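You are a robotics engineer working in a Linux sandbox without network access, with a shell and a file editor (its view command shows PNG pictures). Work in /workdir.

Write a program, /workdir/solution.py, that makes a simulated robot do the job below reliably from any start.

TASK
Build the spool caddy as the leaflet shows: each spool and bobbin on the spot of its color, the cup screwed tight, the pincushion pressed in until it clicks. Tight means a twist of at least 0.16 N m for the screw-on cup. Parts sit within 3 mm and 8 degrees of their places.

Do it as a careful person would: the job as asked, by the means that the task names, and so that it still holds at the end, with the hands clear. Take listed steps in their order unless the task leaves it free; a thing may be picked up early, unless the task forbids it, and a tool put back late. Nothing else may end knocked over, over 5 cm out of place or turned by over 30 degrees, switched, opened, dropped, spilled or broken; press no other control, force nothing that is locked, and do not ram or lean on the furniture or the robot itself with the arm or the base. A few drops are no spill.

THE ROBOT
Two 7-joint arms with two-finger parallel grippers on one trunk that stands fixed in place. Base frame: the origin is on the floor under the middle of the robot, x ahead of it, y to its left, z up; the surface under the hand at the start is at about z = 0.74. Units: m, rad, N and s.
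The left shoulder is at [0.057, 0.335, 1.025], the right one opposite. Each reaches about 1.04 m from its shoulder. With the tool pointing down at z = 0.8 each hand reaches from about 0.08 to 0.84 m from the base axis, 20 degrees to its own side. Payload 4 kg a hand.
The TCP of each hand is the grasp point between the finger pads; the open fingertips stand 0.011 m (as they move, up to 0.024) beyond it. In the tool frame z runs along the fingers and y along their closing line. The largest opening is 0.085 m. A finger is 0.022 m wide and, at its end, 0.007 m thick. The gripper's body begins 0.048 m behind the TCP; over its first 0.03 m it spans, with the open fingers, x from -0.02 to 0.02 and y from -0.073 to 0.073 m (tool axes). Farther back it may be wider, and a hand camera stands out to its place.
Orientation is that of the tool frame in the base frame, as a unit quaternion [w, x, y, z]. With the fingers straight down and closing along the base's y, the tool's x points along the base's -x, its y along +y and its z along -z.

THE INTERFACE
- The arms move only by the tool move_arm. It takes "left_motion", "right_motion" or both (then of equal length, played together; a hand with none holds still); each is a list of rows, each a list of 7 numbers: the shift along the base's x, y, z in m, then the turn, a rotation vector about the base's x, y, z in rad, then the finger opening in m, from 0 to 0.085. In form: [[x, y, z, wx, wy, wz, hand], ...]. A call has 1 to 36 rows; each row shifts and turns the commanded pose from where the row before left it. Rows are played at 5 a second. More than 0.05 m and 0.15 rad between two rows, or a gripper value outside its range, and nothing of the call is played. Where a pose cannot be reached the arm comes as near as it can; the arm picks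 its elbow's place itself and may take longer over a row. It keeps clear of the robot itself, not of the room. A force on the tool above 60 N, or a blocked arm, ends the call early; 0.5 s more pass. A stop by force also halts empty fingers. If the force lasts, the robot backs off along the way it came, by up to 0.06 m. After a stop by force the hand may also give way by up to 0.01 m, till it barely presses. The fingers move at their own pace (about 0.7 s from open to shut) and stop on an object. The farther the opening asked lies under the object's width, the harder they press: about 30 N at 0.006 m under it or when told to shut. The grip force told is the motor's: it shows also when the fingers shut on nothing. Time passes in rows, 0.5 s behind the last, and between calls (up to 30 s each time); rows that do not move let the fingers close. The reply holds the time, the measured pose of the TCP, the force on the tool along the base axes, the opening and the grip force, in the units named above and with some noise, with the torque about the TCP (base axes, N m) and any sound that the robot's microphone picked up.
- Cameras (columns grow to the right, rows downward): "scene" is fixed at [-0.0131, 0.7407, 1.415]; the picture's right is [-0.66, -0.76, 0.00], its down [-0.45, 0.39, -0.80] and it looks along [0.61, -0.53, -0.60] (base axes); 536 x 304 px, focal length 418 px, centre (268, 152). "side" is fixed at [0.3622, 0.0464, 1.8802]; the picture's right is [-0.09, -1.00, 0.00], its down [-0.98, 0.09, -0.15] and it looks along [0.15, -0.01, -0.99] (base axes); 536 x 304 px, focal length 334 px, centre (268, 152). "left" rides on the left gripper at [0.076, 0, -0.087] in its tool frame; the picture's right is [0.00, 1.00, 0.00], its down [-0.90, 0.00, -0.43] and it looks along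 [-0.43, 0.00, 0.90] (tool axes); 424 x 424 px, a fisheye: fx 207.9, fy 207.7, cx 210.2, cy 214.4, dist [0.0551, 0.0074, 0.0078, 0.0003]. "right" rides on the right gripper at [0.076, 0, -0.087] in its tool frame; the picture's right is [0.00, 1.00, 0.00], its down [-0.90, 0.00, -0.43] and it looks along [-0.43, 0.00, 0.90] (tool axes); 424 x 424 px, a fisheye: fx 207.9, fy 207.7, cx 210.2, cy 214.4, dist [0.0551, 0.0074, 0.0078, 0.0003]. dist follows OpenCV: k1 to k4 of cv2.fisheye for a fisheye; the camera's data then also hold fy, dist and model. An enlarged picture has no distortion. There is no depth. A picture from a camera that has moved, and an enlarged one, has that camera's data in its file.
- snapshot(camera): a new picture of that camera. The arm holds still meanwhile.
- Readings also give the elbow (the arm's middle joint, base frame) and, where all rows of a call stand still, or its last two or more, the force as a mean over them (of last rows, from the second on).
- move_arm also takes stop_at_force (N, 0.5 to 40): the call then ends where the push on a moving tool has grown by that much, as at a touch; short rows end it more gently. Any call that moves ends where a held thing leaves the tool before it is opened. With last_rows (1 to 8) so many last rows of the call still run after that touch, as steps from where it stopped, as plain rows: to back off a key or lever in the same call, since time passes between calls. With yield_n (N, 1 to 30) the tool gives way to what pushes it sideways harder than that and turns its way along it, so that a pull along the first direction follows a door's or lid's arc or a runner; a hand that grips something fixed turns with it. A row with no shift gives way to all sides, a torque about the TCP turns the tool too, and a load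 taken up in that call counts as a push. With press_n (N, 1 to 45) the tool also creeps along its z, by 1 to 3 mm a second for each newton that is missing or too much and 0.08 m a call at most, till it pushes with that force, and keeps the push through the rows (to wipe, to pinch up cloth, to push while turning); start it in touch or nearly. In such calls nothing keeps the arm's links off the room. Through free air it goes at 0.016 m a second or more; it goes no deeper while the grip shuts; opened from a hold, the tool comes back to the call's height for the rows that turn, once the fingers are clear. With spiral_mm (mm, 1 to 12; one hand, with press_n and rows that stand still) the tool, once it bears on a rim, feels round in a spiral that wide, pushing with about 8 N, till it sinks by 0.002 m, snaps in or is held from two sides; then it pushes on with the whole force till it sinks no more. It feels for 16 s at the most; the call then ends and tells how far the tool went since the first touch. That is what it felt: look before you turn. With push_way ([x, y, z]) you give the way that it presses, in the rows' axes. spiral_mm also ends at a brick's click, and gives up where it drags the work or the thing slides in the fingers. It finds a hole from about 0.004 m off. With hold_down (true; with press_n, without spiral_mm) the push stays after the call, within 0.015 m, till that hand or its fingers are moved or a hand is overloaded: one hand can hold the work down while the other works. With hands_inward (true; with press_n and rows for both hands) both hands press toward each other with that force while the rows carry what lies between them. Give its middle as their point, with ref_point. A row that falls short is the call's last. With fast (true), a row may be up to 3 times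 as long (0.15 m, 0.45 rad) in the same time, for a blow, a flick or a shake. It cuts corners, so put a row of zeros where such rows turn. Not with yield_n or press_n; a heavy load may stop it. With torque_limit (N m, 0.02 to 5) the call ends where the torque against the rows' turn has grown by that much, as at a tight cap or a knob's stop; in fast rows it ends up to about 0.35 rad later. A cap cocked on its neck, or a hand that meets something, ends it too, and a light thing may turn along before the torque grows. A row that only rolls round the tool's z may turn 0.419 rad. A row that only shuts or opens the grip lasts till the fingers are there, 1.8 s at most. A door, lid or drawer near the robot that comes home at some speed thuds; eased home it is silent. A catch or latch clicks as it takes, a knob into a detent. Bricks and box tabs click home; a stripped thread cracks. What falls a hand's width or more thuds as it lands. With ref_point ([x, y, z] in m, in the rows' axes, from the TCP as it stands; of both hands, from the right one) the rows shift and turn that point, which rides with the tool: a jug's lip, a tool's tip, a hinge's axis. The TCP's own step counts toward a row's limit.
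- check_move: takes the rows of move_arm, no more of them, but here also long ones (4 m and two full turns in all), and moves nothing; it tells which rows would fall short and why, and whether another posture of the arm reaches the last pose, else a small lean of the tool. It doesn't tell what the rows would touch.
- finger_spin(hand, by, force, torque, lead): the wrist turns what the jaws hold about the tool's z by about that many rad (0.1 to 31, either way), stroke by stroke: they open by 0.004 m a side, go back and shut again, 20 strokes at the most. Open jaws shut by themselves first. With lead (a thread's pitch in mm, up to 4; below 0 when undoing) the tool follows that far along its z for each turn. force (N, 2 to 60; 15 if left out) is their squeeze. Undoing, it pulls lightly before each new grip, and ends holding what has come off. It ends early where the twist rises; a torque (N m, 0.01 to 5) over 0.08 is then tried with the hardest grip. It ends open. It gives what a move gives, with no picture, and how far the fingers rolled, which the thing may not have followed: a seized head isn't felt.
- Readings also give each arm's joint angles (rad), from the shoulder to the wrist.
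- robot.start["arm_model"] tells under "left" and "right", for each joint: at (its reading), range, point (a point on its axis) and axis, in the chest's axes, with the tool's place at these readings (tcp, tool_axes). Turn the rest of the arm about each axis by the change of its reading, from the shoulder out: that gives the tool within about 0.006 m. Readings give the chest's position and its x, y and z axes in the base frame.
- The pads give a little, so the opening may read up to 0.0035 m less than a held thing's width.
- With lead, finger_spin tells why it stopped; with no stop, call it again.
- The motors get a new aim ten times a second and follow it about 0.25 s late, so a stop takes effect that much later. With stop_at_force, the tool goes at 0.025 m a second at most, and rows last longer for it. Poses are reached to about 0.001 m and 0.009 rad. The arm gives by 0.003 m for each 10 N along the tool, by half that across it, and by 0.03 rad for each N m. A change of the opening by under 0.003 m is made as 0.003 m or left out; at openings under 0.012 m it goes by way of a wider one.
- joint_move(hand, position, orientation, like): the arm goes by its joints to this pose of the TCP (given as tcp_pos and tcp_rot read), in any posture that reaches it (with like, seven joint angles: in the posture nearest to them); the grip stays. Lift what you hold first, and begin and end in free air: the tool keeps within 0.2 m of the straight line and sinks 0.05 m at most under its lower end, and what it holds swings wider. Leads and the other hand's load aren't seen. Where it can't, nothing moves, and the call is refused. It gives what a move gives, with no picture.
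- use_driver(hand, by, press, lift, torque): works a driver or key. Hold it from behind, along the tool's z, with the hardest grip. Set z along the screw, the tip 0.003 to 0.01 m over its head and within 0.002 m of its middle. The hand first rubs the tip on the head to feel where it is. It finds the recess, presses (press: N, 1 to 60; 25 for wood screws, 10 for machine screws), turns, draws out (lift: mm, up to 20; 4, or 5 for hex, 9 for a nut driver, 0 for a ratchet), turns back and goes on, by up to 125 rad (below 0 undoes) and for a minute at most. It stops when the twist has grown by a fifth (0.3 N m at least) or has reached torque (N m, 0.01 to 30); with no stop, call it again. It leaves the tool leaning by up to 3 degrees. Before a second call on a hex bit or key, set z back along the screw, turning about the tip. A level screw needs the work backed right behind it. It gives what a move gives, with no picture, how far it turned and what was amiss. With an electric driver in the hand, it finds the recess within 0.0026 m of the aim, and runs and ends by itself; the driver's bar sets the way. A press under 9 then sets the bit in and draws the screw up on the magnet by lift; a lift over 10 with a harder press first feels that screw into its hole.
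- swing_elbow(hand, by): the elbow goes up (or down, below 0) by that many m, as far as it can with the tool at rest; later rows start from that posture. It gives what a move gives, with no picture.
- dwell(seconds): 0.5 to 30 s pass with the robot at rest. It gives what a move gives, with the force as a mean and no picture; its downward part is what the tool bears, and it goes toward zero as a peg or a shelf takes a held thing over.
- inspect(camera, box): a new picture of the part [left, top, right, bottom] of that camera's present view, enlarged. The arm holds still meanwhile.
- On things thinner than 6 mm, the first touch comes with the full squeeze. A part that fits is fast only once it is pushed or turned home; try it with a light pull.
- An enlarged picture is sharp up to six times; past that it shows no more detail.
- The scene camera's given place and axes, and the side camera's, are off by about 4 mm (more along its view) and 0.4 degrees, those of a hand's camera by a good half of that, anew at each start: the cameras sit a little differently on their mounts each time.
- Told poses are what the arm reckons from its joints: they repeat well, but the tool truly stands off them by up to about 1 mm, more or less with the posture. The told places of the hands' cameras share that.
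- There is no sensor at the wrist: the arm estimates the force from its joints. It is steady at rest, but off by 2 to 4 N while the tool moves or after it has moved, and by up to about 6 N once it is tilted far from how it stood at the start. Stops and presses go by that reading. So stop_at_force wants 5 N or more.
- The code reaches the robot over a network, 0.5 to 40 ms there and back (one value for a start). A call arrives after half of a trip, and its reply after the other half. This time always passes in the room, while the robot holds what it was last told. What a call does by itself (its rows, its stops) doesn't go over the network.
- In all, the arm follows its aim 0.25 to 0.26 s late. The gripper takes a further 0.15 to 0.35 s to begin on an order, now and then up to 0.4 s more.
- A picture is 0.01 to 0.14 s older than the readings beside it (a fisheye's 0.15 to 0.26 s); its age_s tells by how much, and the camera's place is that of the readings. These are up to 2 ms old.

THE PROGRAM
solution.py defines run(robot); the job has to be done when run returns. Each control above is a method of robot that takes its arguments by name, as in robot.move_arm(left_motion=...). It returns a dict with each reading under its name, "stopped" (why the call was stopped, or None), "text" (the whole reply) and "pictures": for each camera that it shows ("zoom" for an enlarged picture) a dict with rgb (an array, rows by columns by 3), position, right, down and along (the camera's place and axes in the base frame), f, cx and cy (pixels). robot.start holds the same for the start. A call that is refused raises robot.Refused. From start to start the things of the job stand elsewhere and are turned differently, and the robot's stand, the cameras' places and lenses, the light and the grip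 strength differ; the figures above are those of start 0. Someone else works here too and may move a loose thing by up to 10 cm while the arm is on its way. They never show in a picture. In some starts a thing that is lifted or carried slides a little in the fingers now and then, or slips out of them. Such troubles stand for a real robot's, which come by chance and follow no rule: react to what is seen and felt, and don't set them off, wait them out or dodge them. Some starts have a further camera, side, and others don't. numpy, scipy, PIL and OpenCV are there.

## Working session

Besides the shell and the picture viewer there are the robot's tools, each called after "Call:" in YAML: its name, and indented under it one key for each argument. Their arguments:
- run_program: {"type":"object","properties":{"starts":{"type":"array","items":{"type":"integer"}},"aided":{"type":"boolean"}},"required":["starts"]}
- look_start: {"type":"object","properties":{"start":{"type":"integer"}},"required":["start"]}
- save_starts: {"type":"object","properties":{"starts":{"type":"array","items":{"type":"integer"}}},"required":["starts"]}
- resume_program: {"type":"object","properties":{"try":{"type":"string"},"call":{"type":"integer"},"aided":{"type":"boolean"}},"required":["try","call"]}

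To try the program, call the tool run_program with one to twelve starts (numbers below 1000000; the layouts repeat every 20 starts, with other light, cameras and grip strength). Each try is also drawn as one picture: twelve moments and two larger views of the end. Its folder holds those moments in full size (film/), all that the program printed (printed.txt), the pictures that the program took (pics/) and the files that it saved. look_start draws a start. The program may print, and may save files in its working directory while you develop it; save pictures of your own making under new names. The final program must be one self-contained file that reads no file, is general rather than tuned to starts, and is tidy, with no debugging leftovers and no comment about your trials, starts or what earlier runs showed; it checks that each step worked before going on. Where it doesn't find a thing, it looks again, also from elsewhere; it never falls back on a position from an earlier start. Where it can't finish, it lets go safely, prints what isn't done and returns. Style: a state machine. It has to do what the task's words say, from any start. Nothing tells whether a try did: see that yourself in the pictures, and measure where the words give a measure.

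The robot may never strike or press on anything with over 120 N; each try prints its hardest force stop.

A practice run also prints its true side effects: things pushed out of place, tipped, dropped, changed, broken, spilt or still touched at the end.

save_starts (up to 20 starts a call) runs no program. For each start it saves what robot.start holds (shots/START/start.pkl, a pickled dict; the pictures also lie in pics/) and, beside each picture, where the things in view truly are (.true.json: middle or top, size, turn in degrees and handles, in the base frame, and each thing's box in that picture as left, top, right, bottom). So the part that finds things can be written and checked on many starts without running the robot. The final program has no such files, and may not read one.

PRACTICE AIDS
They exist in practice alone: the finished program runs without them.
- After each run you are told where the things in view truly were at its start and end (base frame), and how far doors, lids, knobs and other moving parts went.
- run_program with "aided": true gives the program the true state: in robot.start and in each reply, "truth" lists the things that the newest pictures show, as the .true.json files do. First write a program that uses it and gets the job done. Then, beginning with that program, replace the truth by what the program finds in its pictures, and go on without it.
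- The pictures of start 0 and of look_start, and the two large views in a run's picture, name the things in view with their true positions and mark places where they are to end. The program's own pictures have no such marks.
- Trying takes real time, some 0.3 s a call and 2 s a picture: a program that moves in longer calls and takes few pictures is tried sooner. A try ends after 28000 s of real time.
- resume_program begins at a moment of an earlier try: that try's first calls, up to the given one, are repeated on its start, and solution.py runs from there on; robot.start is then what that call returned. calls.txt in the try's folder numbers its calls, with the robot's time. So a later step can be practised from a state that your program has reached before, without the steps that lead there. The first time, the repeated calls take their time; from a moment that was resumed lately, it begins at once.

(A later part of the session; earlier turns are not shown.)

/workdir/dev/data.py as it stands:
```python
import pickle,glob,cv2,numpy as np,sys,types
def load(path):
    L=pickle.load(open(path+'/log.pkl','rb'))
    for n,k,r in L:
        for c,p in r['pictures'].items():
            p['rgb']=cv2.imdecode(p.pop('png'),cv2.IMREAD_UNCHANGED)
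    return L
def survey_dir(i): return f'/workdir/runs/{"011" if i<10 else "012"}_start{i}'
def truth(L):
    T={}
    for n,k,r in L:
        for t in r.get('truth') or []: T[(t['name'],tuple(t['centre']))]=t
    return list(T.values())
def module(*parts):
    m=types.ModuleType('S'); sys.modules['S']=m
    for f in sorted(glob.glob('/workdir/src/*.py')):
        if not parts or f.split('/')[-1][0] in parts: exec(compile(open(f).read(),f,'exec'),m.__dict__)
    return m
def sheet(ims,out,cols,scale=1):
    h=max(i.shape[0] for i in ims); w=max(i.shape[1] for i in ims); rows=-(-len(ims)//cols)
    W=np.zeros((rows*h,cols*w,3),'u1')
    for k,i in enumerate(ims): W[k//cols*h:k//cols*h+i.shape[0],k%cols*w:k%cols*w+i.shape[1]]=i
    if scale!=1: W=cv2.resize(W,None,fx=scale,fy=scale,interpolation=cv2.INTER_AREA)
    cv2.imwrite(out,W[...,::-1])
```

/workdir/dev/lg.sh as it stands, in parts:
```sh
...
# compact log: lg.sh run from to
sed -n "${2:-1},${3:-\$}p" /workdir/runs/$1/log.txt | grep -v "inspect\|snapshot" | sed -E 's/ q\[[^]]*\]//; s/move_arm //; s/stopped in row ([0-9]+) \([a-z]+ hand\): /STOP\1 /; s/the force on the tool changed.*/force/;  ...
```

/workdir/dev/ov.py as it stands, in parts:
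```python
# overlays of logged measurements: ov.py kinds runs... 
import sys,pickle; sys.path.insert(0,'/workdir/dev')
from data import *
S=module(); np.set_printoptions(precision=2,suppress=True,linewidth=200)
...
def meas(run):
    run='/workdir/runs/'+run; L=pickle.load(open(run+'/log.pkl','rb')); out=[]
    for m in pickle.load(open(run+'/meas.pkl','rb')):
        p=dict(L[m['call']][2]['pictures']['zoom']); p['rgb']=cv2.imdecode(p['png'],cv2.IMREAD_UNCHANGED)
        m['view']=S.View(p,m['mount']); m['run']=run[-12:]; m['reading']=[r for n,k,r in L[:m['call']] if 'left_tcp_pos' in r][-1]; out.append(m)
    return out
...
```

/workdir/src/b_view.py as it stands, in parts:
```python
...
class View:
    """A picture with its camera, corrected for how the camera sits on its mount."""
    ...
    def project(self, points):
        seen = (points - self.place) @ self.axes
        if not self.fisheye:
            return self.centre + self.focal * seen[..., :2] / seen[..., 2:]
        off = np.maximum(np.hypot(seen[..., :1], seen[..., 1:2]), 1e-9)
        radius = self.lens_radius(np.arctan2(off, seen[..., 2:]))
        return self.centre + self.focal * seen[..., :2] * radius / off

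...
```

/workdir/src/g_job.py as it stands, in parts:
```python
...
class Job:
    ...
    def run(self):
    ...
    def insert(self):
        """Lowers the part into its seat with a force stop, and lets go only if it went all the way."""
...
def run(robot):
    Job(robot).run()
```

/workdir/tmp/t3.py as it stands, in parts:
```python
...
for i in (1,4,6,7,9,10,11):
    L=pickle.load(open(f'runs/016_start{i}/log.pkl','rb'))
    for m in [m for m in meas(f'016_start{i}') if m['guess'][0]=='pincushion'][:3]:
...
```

View /workdir/tmp/a.png

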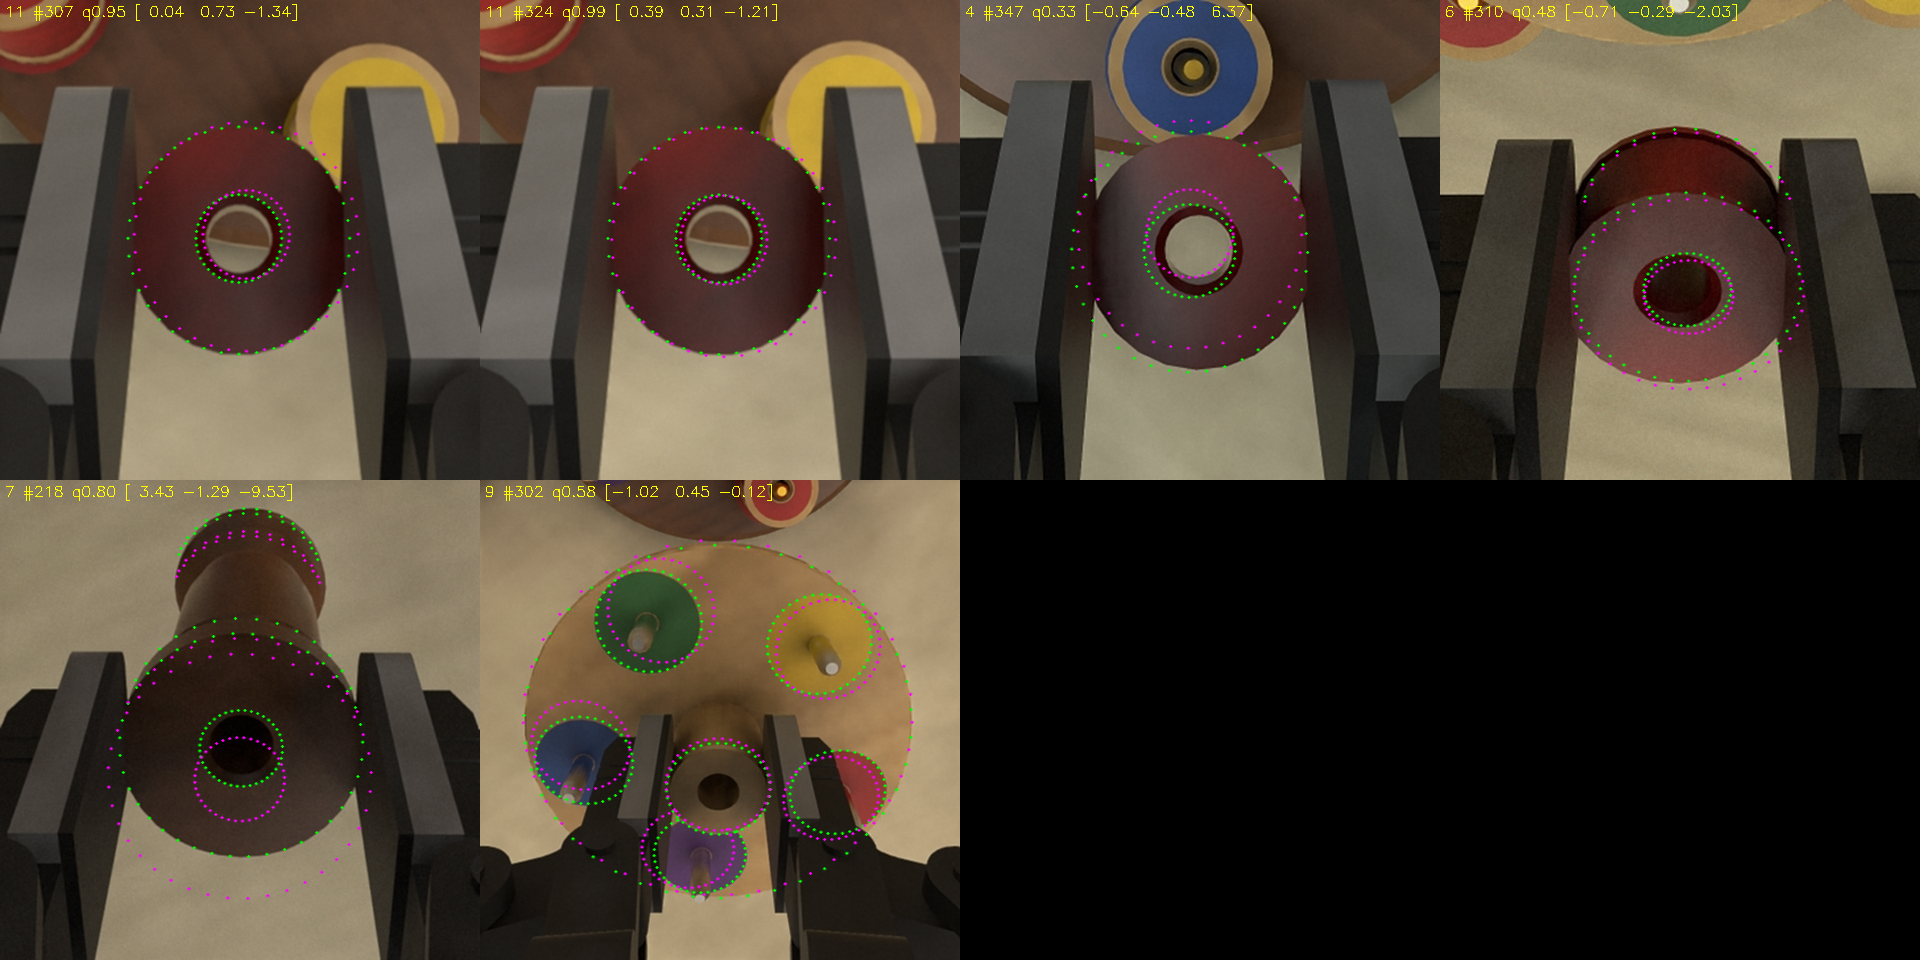

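```bash
cd /workdir && cat > tmp/l1.py <<'E'
import sys; sys.path.insert(0,'/workdir/dev')
from ov import *
ims=[]
def crops(run,P,after,n):
    L=load('runs/'+run); c=[]
    for j,(nm,k,r) in enumerate(L):
        if nm=='snapshot' and j>after:
            v=S.View(r['pictures'][k['camera']],np.zeros(6)); u=v.project(np.array(P))
            if 60<u[0]<364 and 40<u[1]<260: c.append((j,v,u))
    for j,v,u in c[:n]:
        x,y=u.astype(int); ims.append(cv2.resize(v.rgb[y-40:y+40,x-40:x+40],(320,320),interpolation=cv2.INTER_CUBIC)); cv2.putText(ims[-1],f'{run[4:]} {j}',(4,14),0,0.5,(255,255,0))
crops('016_start0',[0.455,0.409,0.743],294,3); crops('016_start0',[0.544,0.136,0.743],177,3); crops('016_start8',[0.321,0.385,0.743],250,2); crops('016_start3',[0.486,-0.06,0.743],440,2); crops('016_start5',[0.382,0.164,0.743],225,2)
crops('016_start4',[0.784,0.354,0.759],614,3)
L=load('runs/016_start7')
for i in (7,9,11):
  for nm,k,r in load(f'runs/016_start{i}')[:16]:
    if nm=='snapshot':
        P={7:[0.509,-0.185,0.783],11:[0.434,0.061,0.783],9:None}[i]
        if P is None: break
        v=S.View(r['pictures'][k['camera']],np.zeros(6)); u=v.project(np.array(P)); d=v.place-P
        if 45<u[0]<380 and 45<u[1]<300 and np.hypot(*d[:2])>0.9*d[2]:
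            x,y=u.astype(int); ims.append(cv2.resize(v.rgb[y-30:y+30,x-30:x+30],(320,320),interpolation=cv2.INTER_CUBIC))
sheet(ims[:18],'tmp/a.png',6)
E
python3 tmp/l1.py; ls runs/002_start0/pics runs/003_start0/pics | head -40
```

```text
runs/002_start0/pics:
000_left.json
000_left.png
000_right.json
000_right.png
000_scene.json
000_scene.png
000_side.json
000_side.png
001_zoom.json
001_zoom.png
002_zoom.json
002_zoom.png
003_zoom.json
003_zoom.png
004_zoom.json
004_zoom.png
005_zoom.json
005_zoom.png
006_zoom.json
006_zoom.png

runs/003_start0/pics:
000_left.json
000_left.png
000_right.json
000_right.png
000_scene.json
000_scene.png
000_side.json
000_side.png
001_zoom.json
001_zoom.png
002_zoom.json
002_zoom.png
003_zoom.json
003_zoom.png
004_zoom.json
004_zoom.png
005_zoom.json
```

View /workdir/tmp/a.png

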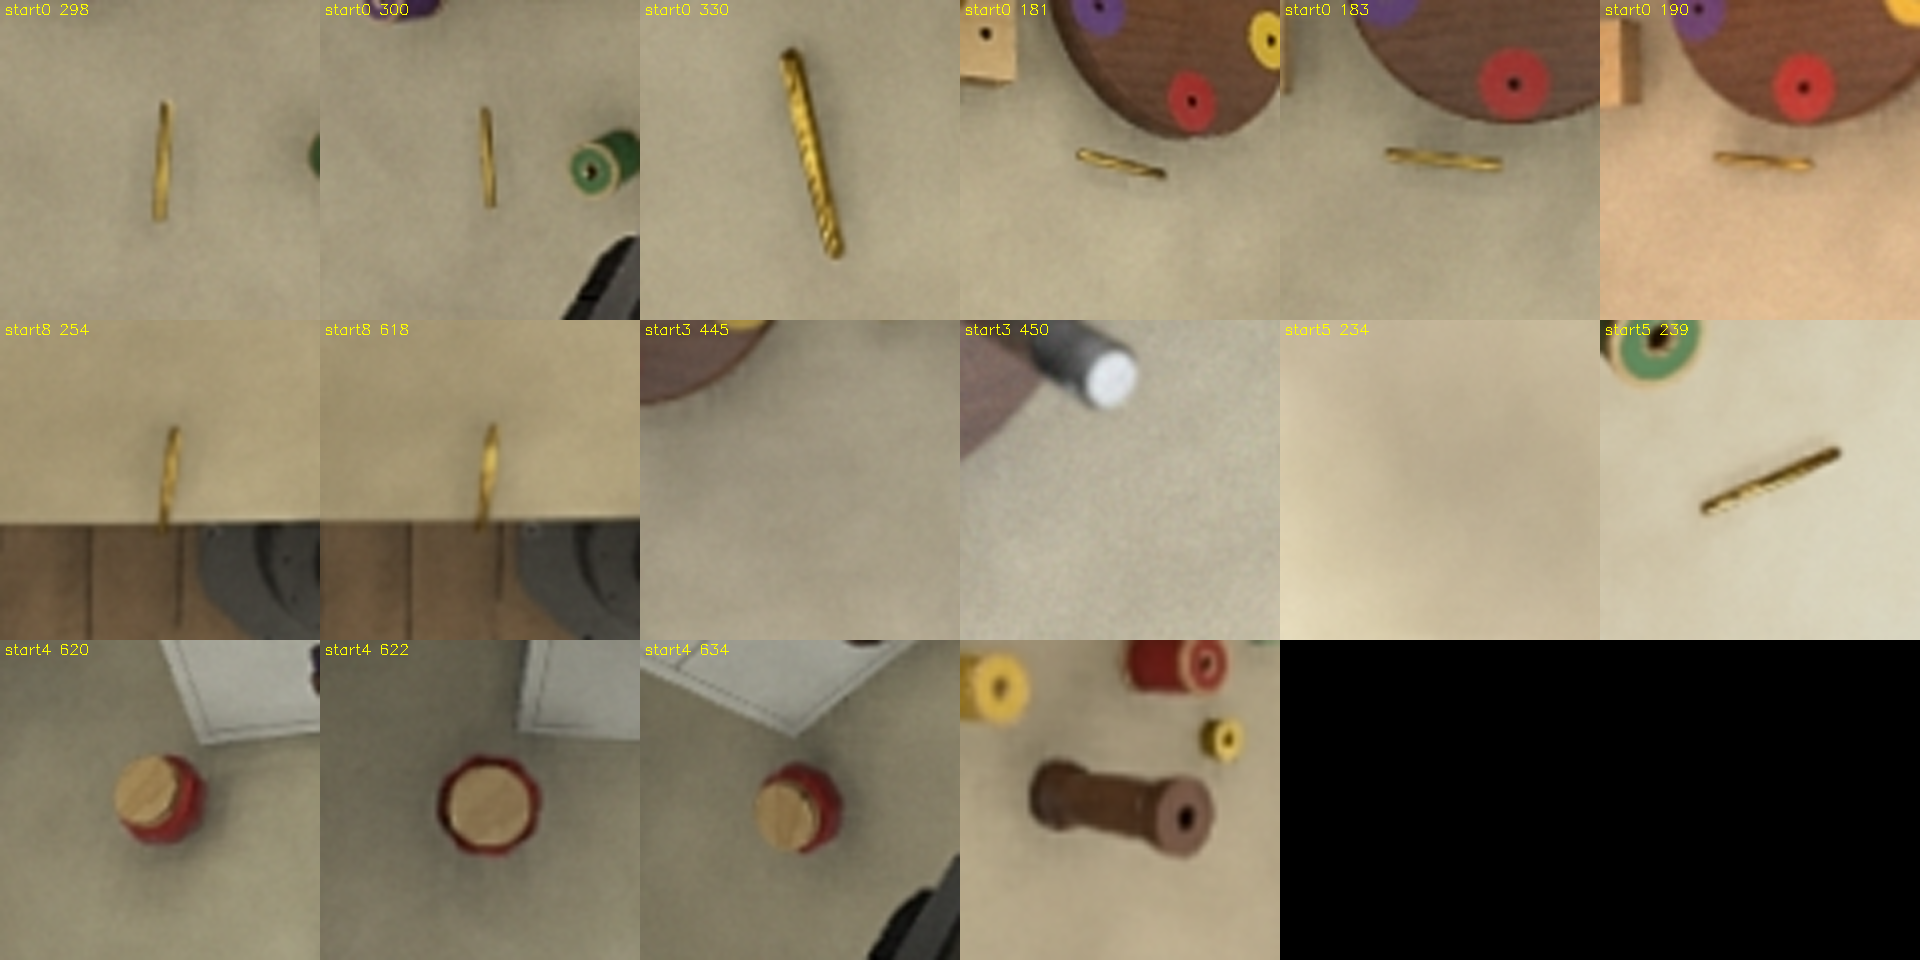

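```bash
cd /workdir && wc -l src/* && cat src/a_head.py src/a_parts.py src/b_view.py src/c_find.py
```

```text
   72 src/a_head.py
  102 src/a_parts.py
   45 src/b_view.py
  198 src/c_find.py
  179 src/c_measure.py
   14 src/d_a_shape.py
  147 src/d_hand.py
  187 src/e_plan.py
   93 src/f_scene.py
  442 src/g_job.py
 1479 total
"""Builds the spool caddy: pins, spools, column, deck, bobbins, cup and pincushion.

The hand cameras map the table, every part is measured again before it is gripped and while it
is held, and every fit is made with a force stop and checked before the fingers let go.
"""
import math
from collections import Counter
from dataclasses import dataclass, field, replace
from enum import Enum, auto

import cv2
import numpy as np
from scipy.optimize import least_squares
from scipy.spatial.transform import Rotation

MM = 1e-3
TABLE = 0.74
UP = np.array([0.0, 0.0, 1.0])


class Trouble(Exception):
    """A step did not come out as it should."""


def wrap(angle):
    return (angle + np.pi) % (2 * np.pi) - np.pi


def unit(v):
    return v / np.maximum(np.linalg.norm(v, axis=-1, keepdims=True), 1e-12)


def dot(a, b):
    return (a * b).sum(-1)


def level(angle):
    """The level unit vectors with these headings."""
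    angle = np.asarray(angle, float)
    return np.stack([np.cos(angle), np.sin(angle), 0 * angle], -1)


def turn(vector):
    return Rotation.from_rotvec(vector).as_matrix()


def frames(poses):
    """Tool axes of poses (x, y, z, heading, tilt).

    The heading points to the camera's side of the hand, and the fingers lean that way by the tilt.
    """
    ahead, tilt = level(poses[..., 3]), poses[..., 4:5]
    x = ahead * np.cos(tilt) + UP * np.sin(tilt)
    z = ahead * np.sin(tilt) - UP * np.cos(tilt)
    return np.stack([x, np.cross(z, x), z], -1)


def through(corners, step, angle):
    """Poses along straight lines through these poses, at most so far apart."""
    path = [corners[0]]
    for corner in corners[1:]:
        way = corner - path[-1]
        count = max(np.linalg.norm(way[:3]) / step, np.linalg.norm(way[3:]) / angle, 1)
        path.extend(np.linspace(path[-1], corner, math.ceil(count) + 1)[1:])


def fingertip(opening):
    """How far the fingertips stand beyond the TCP."""
    return math.sqrt(0.057 ** 2 - (opening / 2 - 0.0052) ** 2) - 0.0325


# ---------------------------------------------------------------- the kit, as the leaflet shows it

COLOURS = ("red", "yellow", "green", "blue", "purple")
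SPOT_ANGLES = np.arange(5) * 2 * np.pi / 5
DECK_TURN = np.pi / 5


@dataclass(frozen=True)
class Kind:
    """A turned part. All measures are in mm, with heights counted from its foot."""

    name: str
    radius: float
    height: float
    grip_width: float = 0
    tips_at: float = 0      # height of the fingertips in a grip
    entry: float = 0        # how far above its seat it meets what takes it
    proud: float = 0        # how far above its seat it rests when it is only put on
    bulk: tuple = ()        # (radius, from, to) of the cylinder that shows its colour
    rims: tuple = ()        # (radius, height) of circles that are seen whole from above
    hems: tuple = ()        # (radius, height) of circles whose near half is seen
    walls: tuple = ()       # (radius, from, to) of cylinders whose outline is seen


BASE = Kind("base", 90, 22)
HOLE = Kind("hole", 17.7, 0, rims=((17.7, 0), (4, 0)))
ROD = Kind("rod", 4, 149, rims=((4, 148), (3, 149)), walls=((4, 138, 147),))
PIN = Kind("pin", 3, 64, 6, 46, 14, 0, (3, 0, 64), rims=((3, 62), (1.8, 64)), hems=((3, 2),), walls=((3, 18, 60),))
SPOOL = Kind("spool", 15.5, 44, 30.6, 22, 50, 0, (14.4, 3, 42), rims=((15.45, 44), (12.65, 44)),
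             hems=((15.45, 0), (15.45, 41)), walls=((14.5, 5, 38),))
COLUMN = Kind("column", 17, 85, 34, 69, 127, 0, (14.5, 0, 85), rims=((16.85, 85), (5.75, 85)),
              hems=((17, 0.5), (17, 6), (17, 79)))
DECK = Kind("deck", 49, 30, 22.4, 16, 42, 0, rims=((11.1, 30), (48.8, 6)))
BOBBIN = Kind("bobbin", 10.25, 11.7, 20.5, 2.5, 17, 0, (10.25, 0, 11.7), rims=((10.22, 11.7), (3.95, 11.7)),
              hems=((10.22, 0),))
CUP = Kind("cup", 24.3, 28.7, 48.6, 13, 12, 7.6, (24, 14, 28.7), rims=((23.5, 28.7), (21.25, 28.7), (24.35, 27.3)),
           hems=((24.3, 15.5),))
CUSHION = Kind("pincushion", 26.5, 37.5, 52, 13, 9, 1.5, (23, 12, 30), rims=((7.3, 37.5),))
RACK = Kind("rack", 93, 20)
LEAFLET = Kind("leaflet", 212, 260)

BASE_RING, BASE_SPOT = 69 * MM, HOLE.radius * MM
DECK_RING, DECK_SPOT, DECK_PLATE = 34.85 * MM, 12.45 * MM, 6 * MM
RACK_PITCH, THREAD_PITCH = 36 * MM, 1.25 * MM
LEAFLET_SLOPE = np.array([0.148, 0.0, 0.261])


@dataclass(eq=False)
class Thing:
    kind: Kind
    colour: str = ""
    foot: np.ndarray = None
    yaw: float = 0.0
    axis: np.ndarray = field(default_factory=UP.copy)
    fitted: bool = False    # it is on the caddy
    held: bool = False
    doubted: bool = False   # it has to be looked for again

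    def __str__(self):
        return f"{self.colour} {self.kind.name}" if self.kind in (SPOOL, BOBBIN) else self.kind.name

    def frame(self):
        return axis_frame(self.axis) @ turn(self.yaw * UP)

    def point(self, own):
        return self.foot + own @ self.frame().T

    def moved(self, shift, spin, pivot):
        """A copy that is turned about the pivot and then shifted."""
        frame = spin @ self.frame()
        flat = axis_frame(frame[:, 2]).T @ frame
        return replace(self, foot=pivot + spin @ (self.foot - pivot) + shift, axis=frame[:, 2],
                       yaw=math.atan2(flat[1, 0], flat[0, 0]))

    def take_place_of(self, other):
        self.foot, self.axis, self.yaw = other.foot, other.axis, other.yaw


def spots(kind):
    """(middle, radius) of the five coloured spots in the base's or the deck's own frame."""
    spread, height, spot = ((BASE_RING, BASE.height * MM, BASE_SPOT) if kind is BASE
                            else (DECK_RING, DECK_PLATE, DECK_SPOT))
    return [(spread * level(angle) + height * UP, spot) for angle in SPOT_ANGLES]


def axis_frame(axis):
    """The shortest turn that takes the upright to this axis."""
    pivot = np.cross(UP, axis)
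    return turn(unit(pivot + [1e-9, 0, 0]) * math.atan2(np.linalg.norm(pivot), axis[2]))


def placed(points, feet, yaws):
    """Points of a thing's own frame, for each of its supposed places."""
    yaws = np.asarray(yaws)[..., None]
    return (feet[..., None, :] + points[:, :1] * level(yaws) + points[:, 1:2] * level(yaws + np.pi / 2)
            + points[:, 2:] * UP)


def ring(radius, height, count, centre=0.0):
    return centre + radius * level(np.arange(count) * 2 * np.pi / count) + height * UP


def camera_axes(picture):
    u, _, vt = np.linalg.svd(np.column_stack([picture["right"], picture["down"], picture["along"]]))
    return u @ vt


class View:
    """A picture with its camera, corrected for how the camera sits on its mount."""

    def __init__(self, picture, mount):
        self.picture, self.rgb = picture, picture["rgb"]
        self.told_axes, self.told_place = camera_axes(picture), np.array(picture["position"], float)
        self.centre = np.array([picture["cx"], picture["cy"]]) - 0.5
        self.focal = np.array([picture["f"], picture.get("fy", picture["f"])])
        self.fisheye = picture.get("model") == "fisheye"
        self.remount(mount)

    def remount(self, mount):
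        self.place = self.told_place + self.told_axes @ mount[:3]
        self.axes = self.told_axes @ turn(mount[3:])
        return self

    def lens_radius(self, angle):
        return angle * np.polyval([*self.picture["dist"][::-1], 1], angle ** 2)

    def project(self, points):
        seen = (points - self.place) @ self.axes
        if not self.fisheye:
            return self.centre + self.focal * seen[..., :2] / seen[..., 2:]
        off = np.maximum(np.hypot(seen[..., :1], seen[..., 1:2]), 1e-9)
        radius = self.lens_radius(np.arctan2(off, seen[..., 2:]))
        return self.centre + self.focal * seen[..., :2] * radius / off

    def rays(self, pixels):
        flat = (pixels - self.centre) / self.focal
        radius = np.linalg.norm(flat, axis=-1, keepdims=True)
        angles = np.linspace(0, 1.5, 300)
        angle = np.interp(radius, self.lens_radius(angles), angles) if self.fisheye else np.arctan(radius)
        return np.concatenate([unit(flat) * np.sin(angle), np.cos(angle)], -1) @ self.axes.T

    def on_level(self, pixels, height):
        """Where the rays of these pixels meet a level plane."""
        rays = self.rays(pixels)
        return self.place + rays * (height - self.place[2]) / np.minimum(rays[..., 2:], -1e-3)


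# ---------------------------------------------------------------- finding things by their colours

# hue from and to in degrees, and the strengths at which a paint begins, is full and ends
PAINTS = {
    "red": (-14, 25, 0.2, 0.42, 9), "purple": (40, 80, 0.13, 0.3, 9), "blue": (96, 150, 0.17, 0.3, 9),
    "green": (165, 240, 0.08, 0.2, 9), "yellow": (-100, -72, 0.15, 0.4, 9),
    "wood": (-105, -42, 0.07, 0.16, 0.7), "walnut": (-55, 30, 0.07, 0.16, 0.6),
    "paper": (75, 135, 0.03, 0.09, 0.4),
}
LIKE_ENOUGH = 0.33


def ramp(x, zero, one):
    return np.clip((x - zero) / (one - zero), 0, 1)


def chroma(rgb):
    logs = np.log(rgb + 4.0)
    return np.stack([logs[..., 0] - logs[..., 1], logs[..., 2] - logs[..., 1]], -1)


def table_tint(views):
    """The colour that the table has for one camera."""
    spread = np.stack(np.meshgrid(np.linspace(0.34, 0.95, 40), np.linspace(-0.55, 0.55, 70), [TABLE]), -1)
    samples = []
    for view in views:
        u, v = view.project(spread.reshape(-1, 3)).round().astype(int).T
        clear = (u > 40) & (u < 384) & (v > 40) & (v < 235)
        samples.append(view.rgb[v[clear], u[clear]])
    samples = np.concatenate(samples)
    return np.median(chroma(samples[samples.max(1) < 248]), axis=0)


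class Painted:
    """A wide picture sorted into paints, with a mask of what is still open to explanation."""

    def __init__(self, view, tint):
        self.view = view
        rgb = cv2.GaussianBlur(view.rgb.astype(np.float32), (0, 0), 0.7)
        colour = chroma(rgb) - tint
        hue, strength = np.degrees(np.arctan2(colour[..., 1], colour[..., 0])), np.hypot(*colour.T).T
        self.paint = {}
        for name, (low, high, begins, full, ends) in PAINTS.items():
            outside = np.abs((hue - (low + high) / 2 + 180) % 360 - 180) - (high - low) / 2
            self.paint[name] = (ramp(outside, 10, 0) * ramp(strength, begins, full)
                                * ramp(strength, 1.3 * ends, ends))
        daylight = rgb[..., 0] / (cv2.medianBlur(view.rgb[..., 0].copy(), 41) + 1.0)
        self.paint["green"] *= ramp(daylight, 1.35, 1.1)
        light = rgb[..., 1] / np.median(rgb[60:230, 60:-60, 1])
        self.paint["table"] = ramp(strength, 0.22, 0.12) * ramp(light, 0.4, 0.55)
        black = (light < 0.42) & (strength < 0.35)
        black[:225], black[-1] = False, True
        patches = cv2.connectedComponents(black.astype(np.uint8))[1]
        hand = cv2.dilate((patches == patches[-1, 0]).astype(np.uint8), np.ones((7, 7), np.uint8))
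        self.open = (hand == 0) & (cv2.erode(light, np.ones((3, 3), np.uint8)) > 0.08)
        self.open[0] = self.open[330:] = self.open[:, [0, -1]] = False

    def cover(self, points):
        """Takes the outline of these points out of further searches."""
        if ((points - self.view.place) @ self.view.axes[:, 2]).min() > 0:
            hull = cv2.convexHull(self.view.project(points).round().astype(np.int32))
            self.open &= cv2.fillConvexPoly(np.zeros(self.open.shape, np.uint8), hull, 1) == 0

    def sums(self, paint, points):
        """How much of a paint lies at the points, and what share of them is in view."""
        u, v = np.moveaxis(self.view.project(points).round().astype(int), -1, 0)
        u, v = np.clip(u, 0, self.open.shape[1] - 1), np.clip(v, 0, self.open.shape[0] - 1)
        seen = self.open[v, u]
        return np.array([(self.paint[paint][v, u] * seen).mean(-1), seen.mean(-1)])


def rectangle(half_x, half_y, count=8):
    along = np.linspace(-0.95, 0.95, count)
    sides = [(x, y) for edge in (-1, 1) for step in along for x, y in ((edge, step), (step, edge))]
    return np.array([(x * half_x, y * half_y, 0) for x, y in sides])


def on_leaflet(margin):
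    flat = rectangle(0.5 + margin / 0.3, LEAFLET.radius * MM + margin)
    return (0.5 + flat[:, :1]) * LEAFLET_SLOPE + flat * [0, 1, 0]


def flat_pattern(kind):
    """(paint, points that show it, points that do not) in the thing's own frame."""
    if kind is LEAFLET:
        return [("paper", np.concatenate([on_leaflet(-0.006), on_leaflet(-0.014)]),
                 np.concatenate([on_leaflet(0.006), on_leaflet(0.014)]))]
    if kind is RACK:
        top = RACK.height * MM * UP
        inside = np.concatenate([rectangle(0.087, 0.021), rectangle(0.087, 0.021) + top])
        return [("wood", inside, np.concatenate([rectangle(0.096, 0.031), rectangle(0.096, 0.031) + top]))]
    return [(colour, ring(0.65 * radius, 0, 8, middle), ring(1.4 * radius, 0, 8, middle))
            for colour, (middle, radius) in zip(COLOURS, spots(kind))]


def solid_pattern(thing, eye, feet, axes):
    """Points inside and just outside the outline that a cylinder has for this eye."""
    radius, low, high = np.array(thing.kind.bulk) * MM
    middle = feet + axes * (low + high) / 2
    sight = unit(middle - eye)
    across = unit(np.cross(sight, axes) + 1e-9)
    angles = (np.arange(14)[:, None] + 0.5) * 2 * np.pi / 14
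    out = across[:, None] * np.cos(angles) + np.cross(across, sight)[:, None] * np.sin(angles)
    axes = axes[:, None]
    edge = (axes * np.clip(1.5 * np.sin(angles), -1, 1) * (high - low) / 2
            + radius * unit(out - axes * dot(out, axes)[..., None]))
    middle = middle[:, None]
    return [(thing.colour, np.concatenate([middle + 0.55 * edge, middle + 0.85 * edge], 1),
             middle + edge + out * (2 * MM + 0.012 * np.linalg.norm(middle - eye, axis=-1, keepdims=True)))]


def likeness(thing, pictures, feet, yaws, lying=False):
    """How well the pictures show the thing at each supposed place: about 0.7 where it is."""
    totals = 0
    for picture in pictures:
        if thing.kind.bulk:
            axes = level(yaws) if lying else np.broadcast_to(UP, feet.shape)
            pattern = solid_pattern(thing, picture.view.place, feet, axes)
        else:
            pattern = [(paint, placed(inside, feet, yaws), placed(outside, feet, yaws))
                       for paint, inside, outside in flat_pattern(thing.kind)]
        totals = totals + np.array([[picture.sums(paint, inside), picture.sums(paint, outside),
                                     picture.sums("table", outside)]
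                                    for paint, inside, outside in pattern])
    shares = totals[:, :, 0] / (totals[:, :, 1] + 0.08 * len(pictures))
    on_table = ramp(shares[0, 2], 0.1, 0.45) if thing.kind.bulk else 1
    return (shares[:, 0] - shares[:, 1]).mean(0) * on_table


def grid(*axes):
    return np.stack(np.meshgrid(*axes, indexing="ij"), -1).reshape(-1, len(axes))


def search(thing, pictures, near=None, reach=0.13):
    """The place on the table where the pictures show the thing best: (likeness, foot, yaw)."""
    kind = thing.kind
    step = 0.012 if kind in (LEAFLET, RACK, BASE) else 0.006
    places = grid(np.arange(0.28, 1.02, step), np.arange(-0.78, 0.74, step), [TABLE])
    yaws = (np.zeros(1) if kind.bulk else np.arange(-0.4, 0.41, 0.08) if kind is LEAFLET
            else np.arange(0, np.pi if kind is RACK else 2 * np.pi, np.pi / 15))
    if near is not None:
        places = places[np.linalg.norm((places - near)[:, :2], axis=1) < reach]
    guesses = np.column_stack([np.repeat(places, len(yaws), 0), np.tile(yaws, len(places))])
    if kind.bulk:
        marks = [(thing.colour, ring(0.6 * kind.bulk[0] * MM, np.mean(kind.bulk[1:]) * MM, 3))]
    else:
        marks = [(paint, inside[::len(inside) // 4 + 1]) for paint, inside, _ in flat_pattern(kind)[::3]]
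    for keep, (paint, points) in zip((6000, 1500), marks):
        hints = sum(picture.sums(paint, placed(points, guesses[:, :3], guesses[:, 3])) for picture in pictures)
        guesses = guesses[np.argsort(-hints[0] / (hints[1] + 0.08 * len(pictures)))[:keep]]
    for scale in (0.5, 0.25, 0.12, 0):
        scores = likeness(thing, pictures, guesses[:, :3], guesses[:, 3])
        best = guesses[np.argsort(-scores)[:12]]
        nudges = grid(*[[-1, 0, 1]] * 2, [0], [0] if kind.bulk else [-1, 0, 1])
        guesses = (best[:, None] + nudges * scale * [step, step, 0, np.ptp(yaws[:2])]).reshape(-1, 4)
    return scores.max(), best[0, :3], best[0, 3]


def hull_points(thing):
    """Points whose outline is that of the thing."""
    kind = thing.kind
    if kind is LEAFLET:
        return placed(on_leaflet(0.004), thing.foot, thing.yaw)
    if kind is RACK:
        top = rectangle(0.091, 0.027, 20)
        return placed(np.concatenate([top, top + RACK.height * MM * UP]), thing.foot, thing.yaw)
    heights = {DECK: (0, DECK_PLATE), ROD: np.array(ROD.walls[0][1:]) * MM}.get(kind, (0, kind.height * MM))
    return thing.point(np.concatenate([ring(kind.radius * MM + MM, height, 20) for height in heights]))


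def is_gone(thing, pictures):
    """Whether the pictures show bare table where the thing should stand."""
    points = hull_points(thing)
    inside = points.mean(0) + (points - points.mean(0)) * (0.5 if thing.kind.bulk else 0.8)
    bare, seen = sum(picture.sums("table", inside) for picture in pictures)
    return (seen > 0.6 and bare > (0.6 if thing.kind.bulk else 0.15) * seen
            and search(thing, pictures, thing.foot, 0.01)[0] < 0.2)


def find_all(things, pictures):
    """Places the things, the surest first, and returns those that the pictures do not show."""
    missing = []
    for kinds in ((LEAFLET,), (BASE,), (DECK,), (RACK,), (CUSHION, CUP, COLUMN, SPOOL), (BOBBIN,)):
        found = {thing: search(thing, pictures) for thing in things if thing.kind in kinds}
        while found:
            thing = max(found, key=lambda t: found[t][0])
            score, foot, yaw = found.pop(thing)
            if likeness(thing, pictures, foot[None], np.array([yaw]))[0] < score - 0.1:
                found[thing] = search(thing, pictures)
            elif score < LIKE_ENOUGH:
                missing.append(thing)
            else:
                thing.foot, thing.yaw, thing.axis = foot, yaw, UP
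                for picture in pictures:
                    picture.cover(hull_points(thing))
    return missing
```

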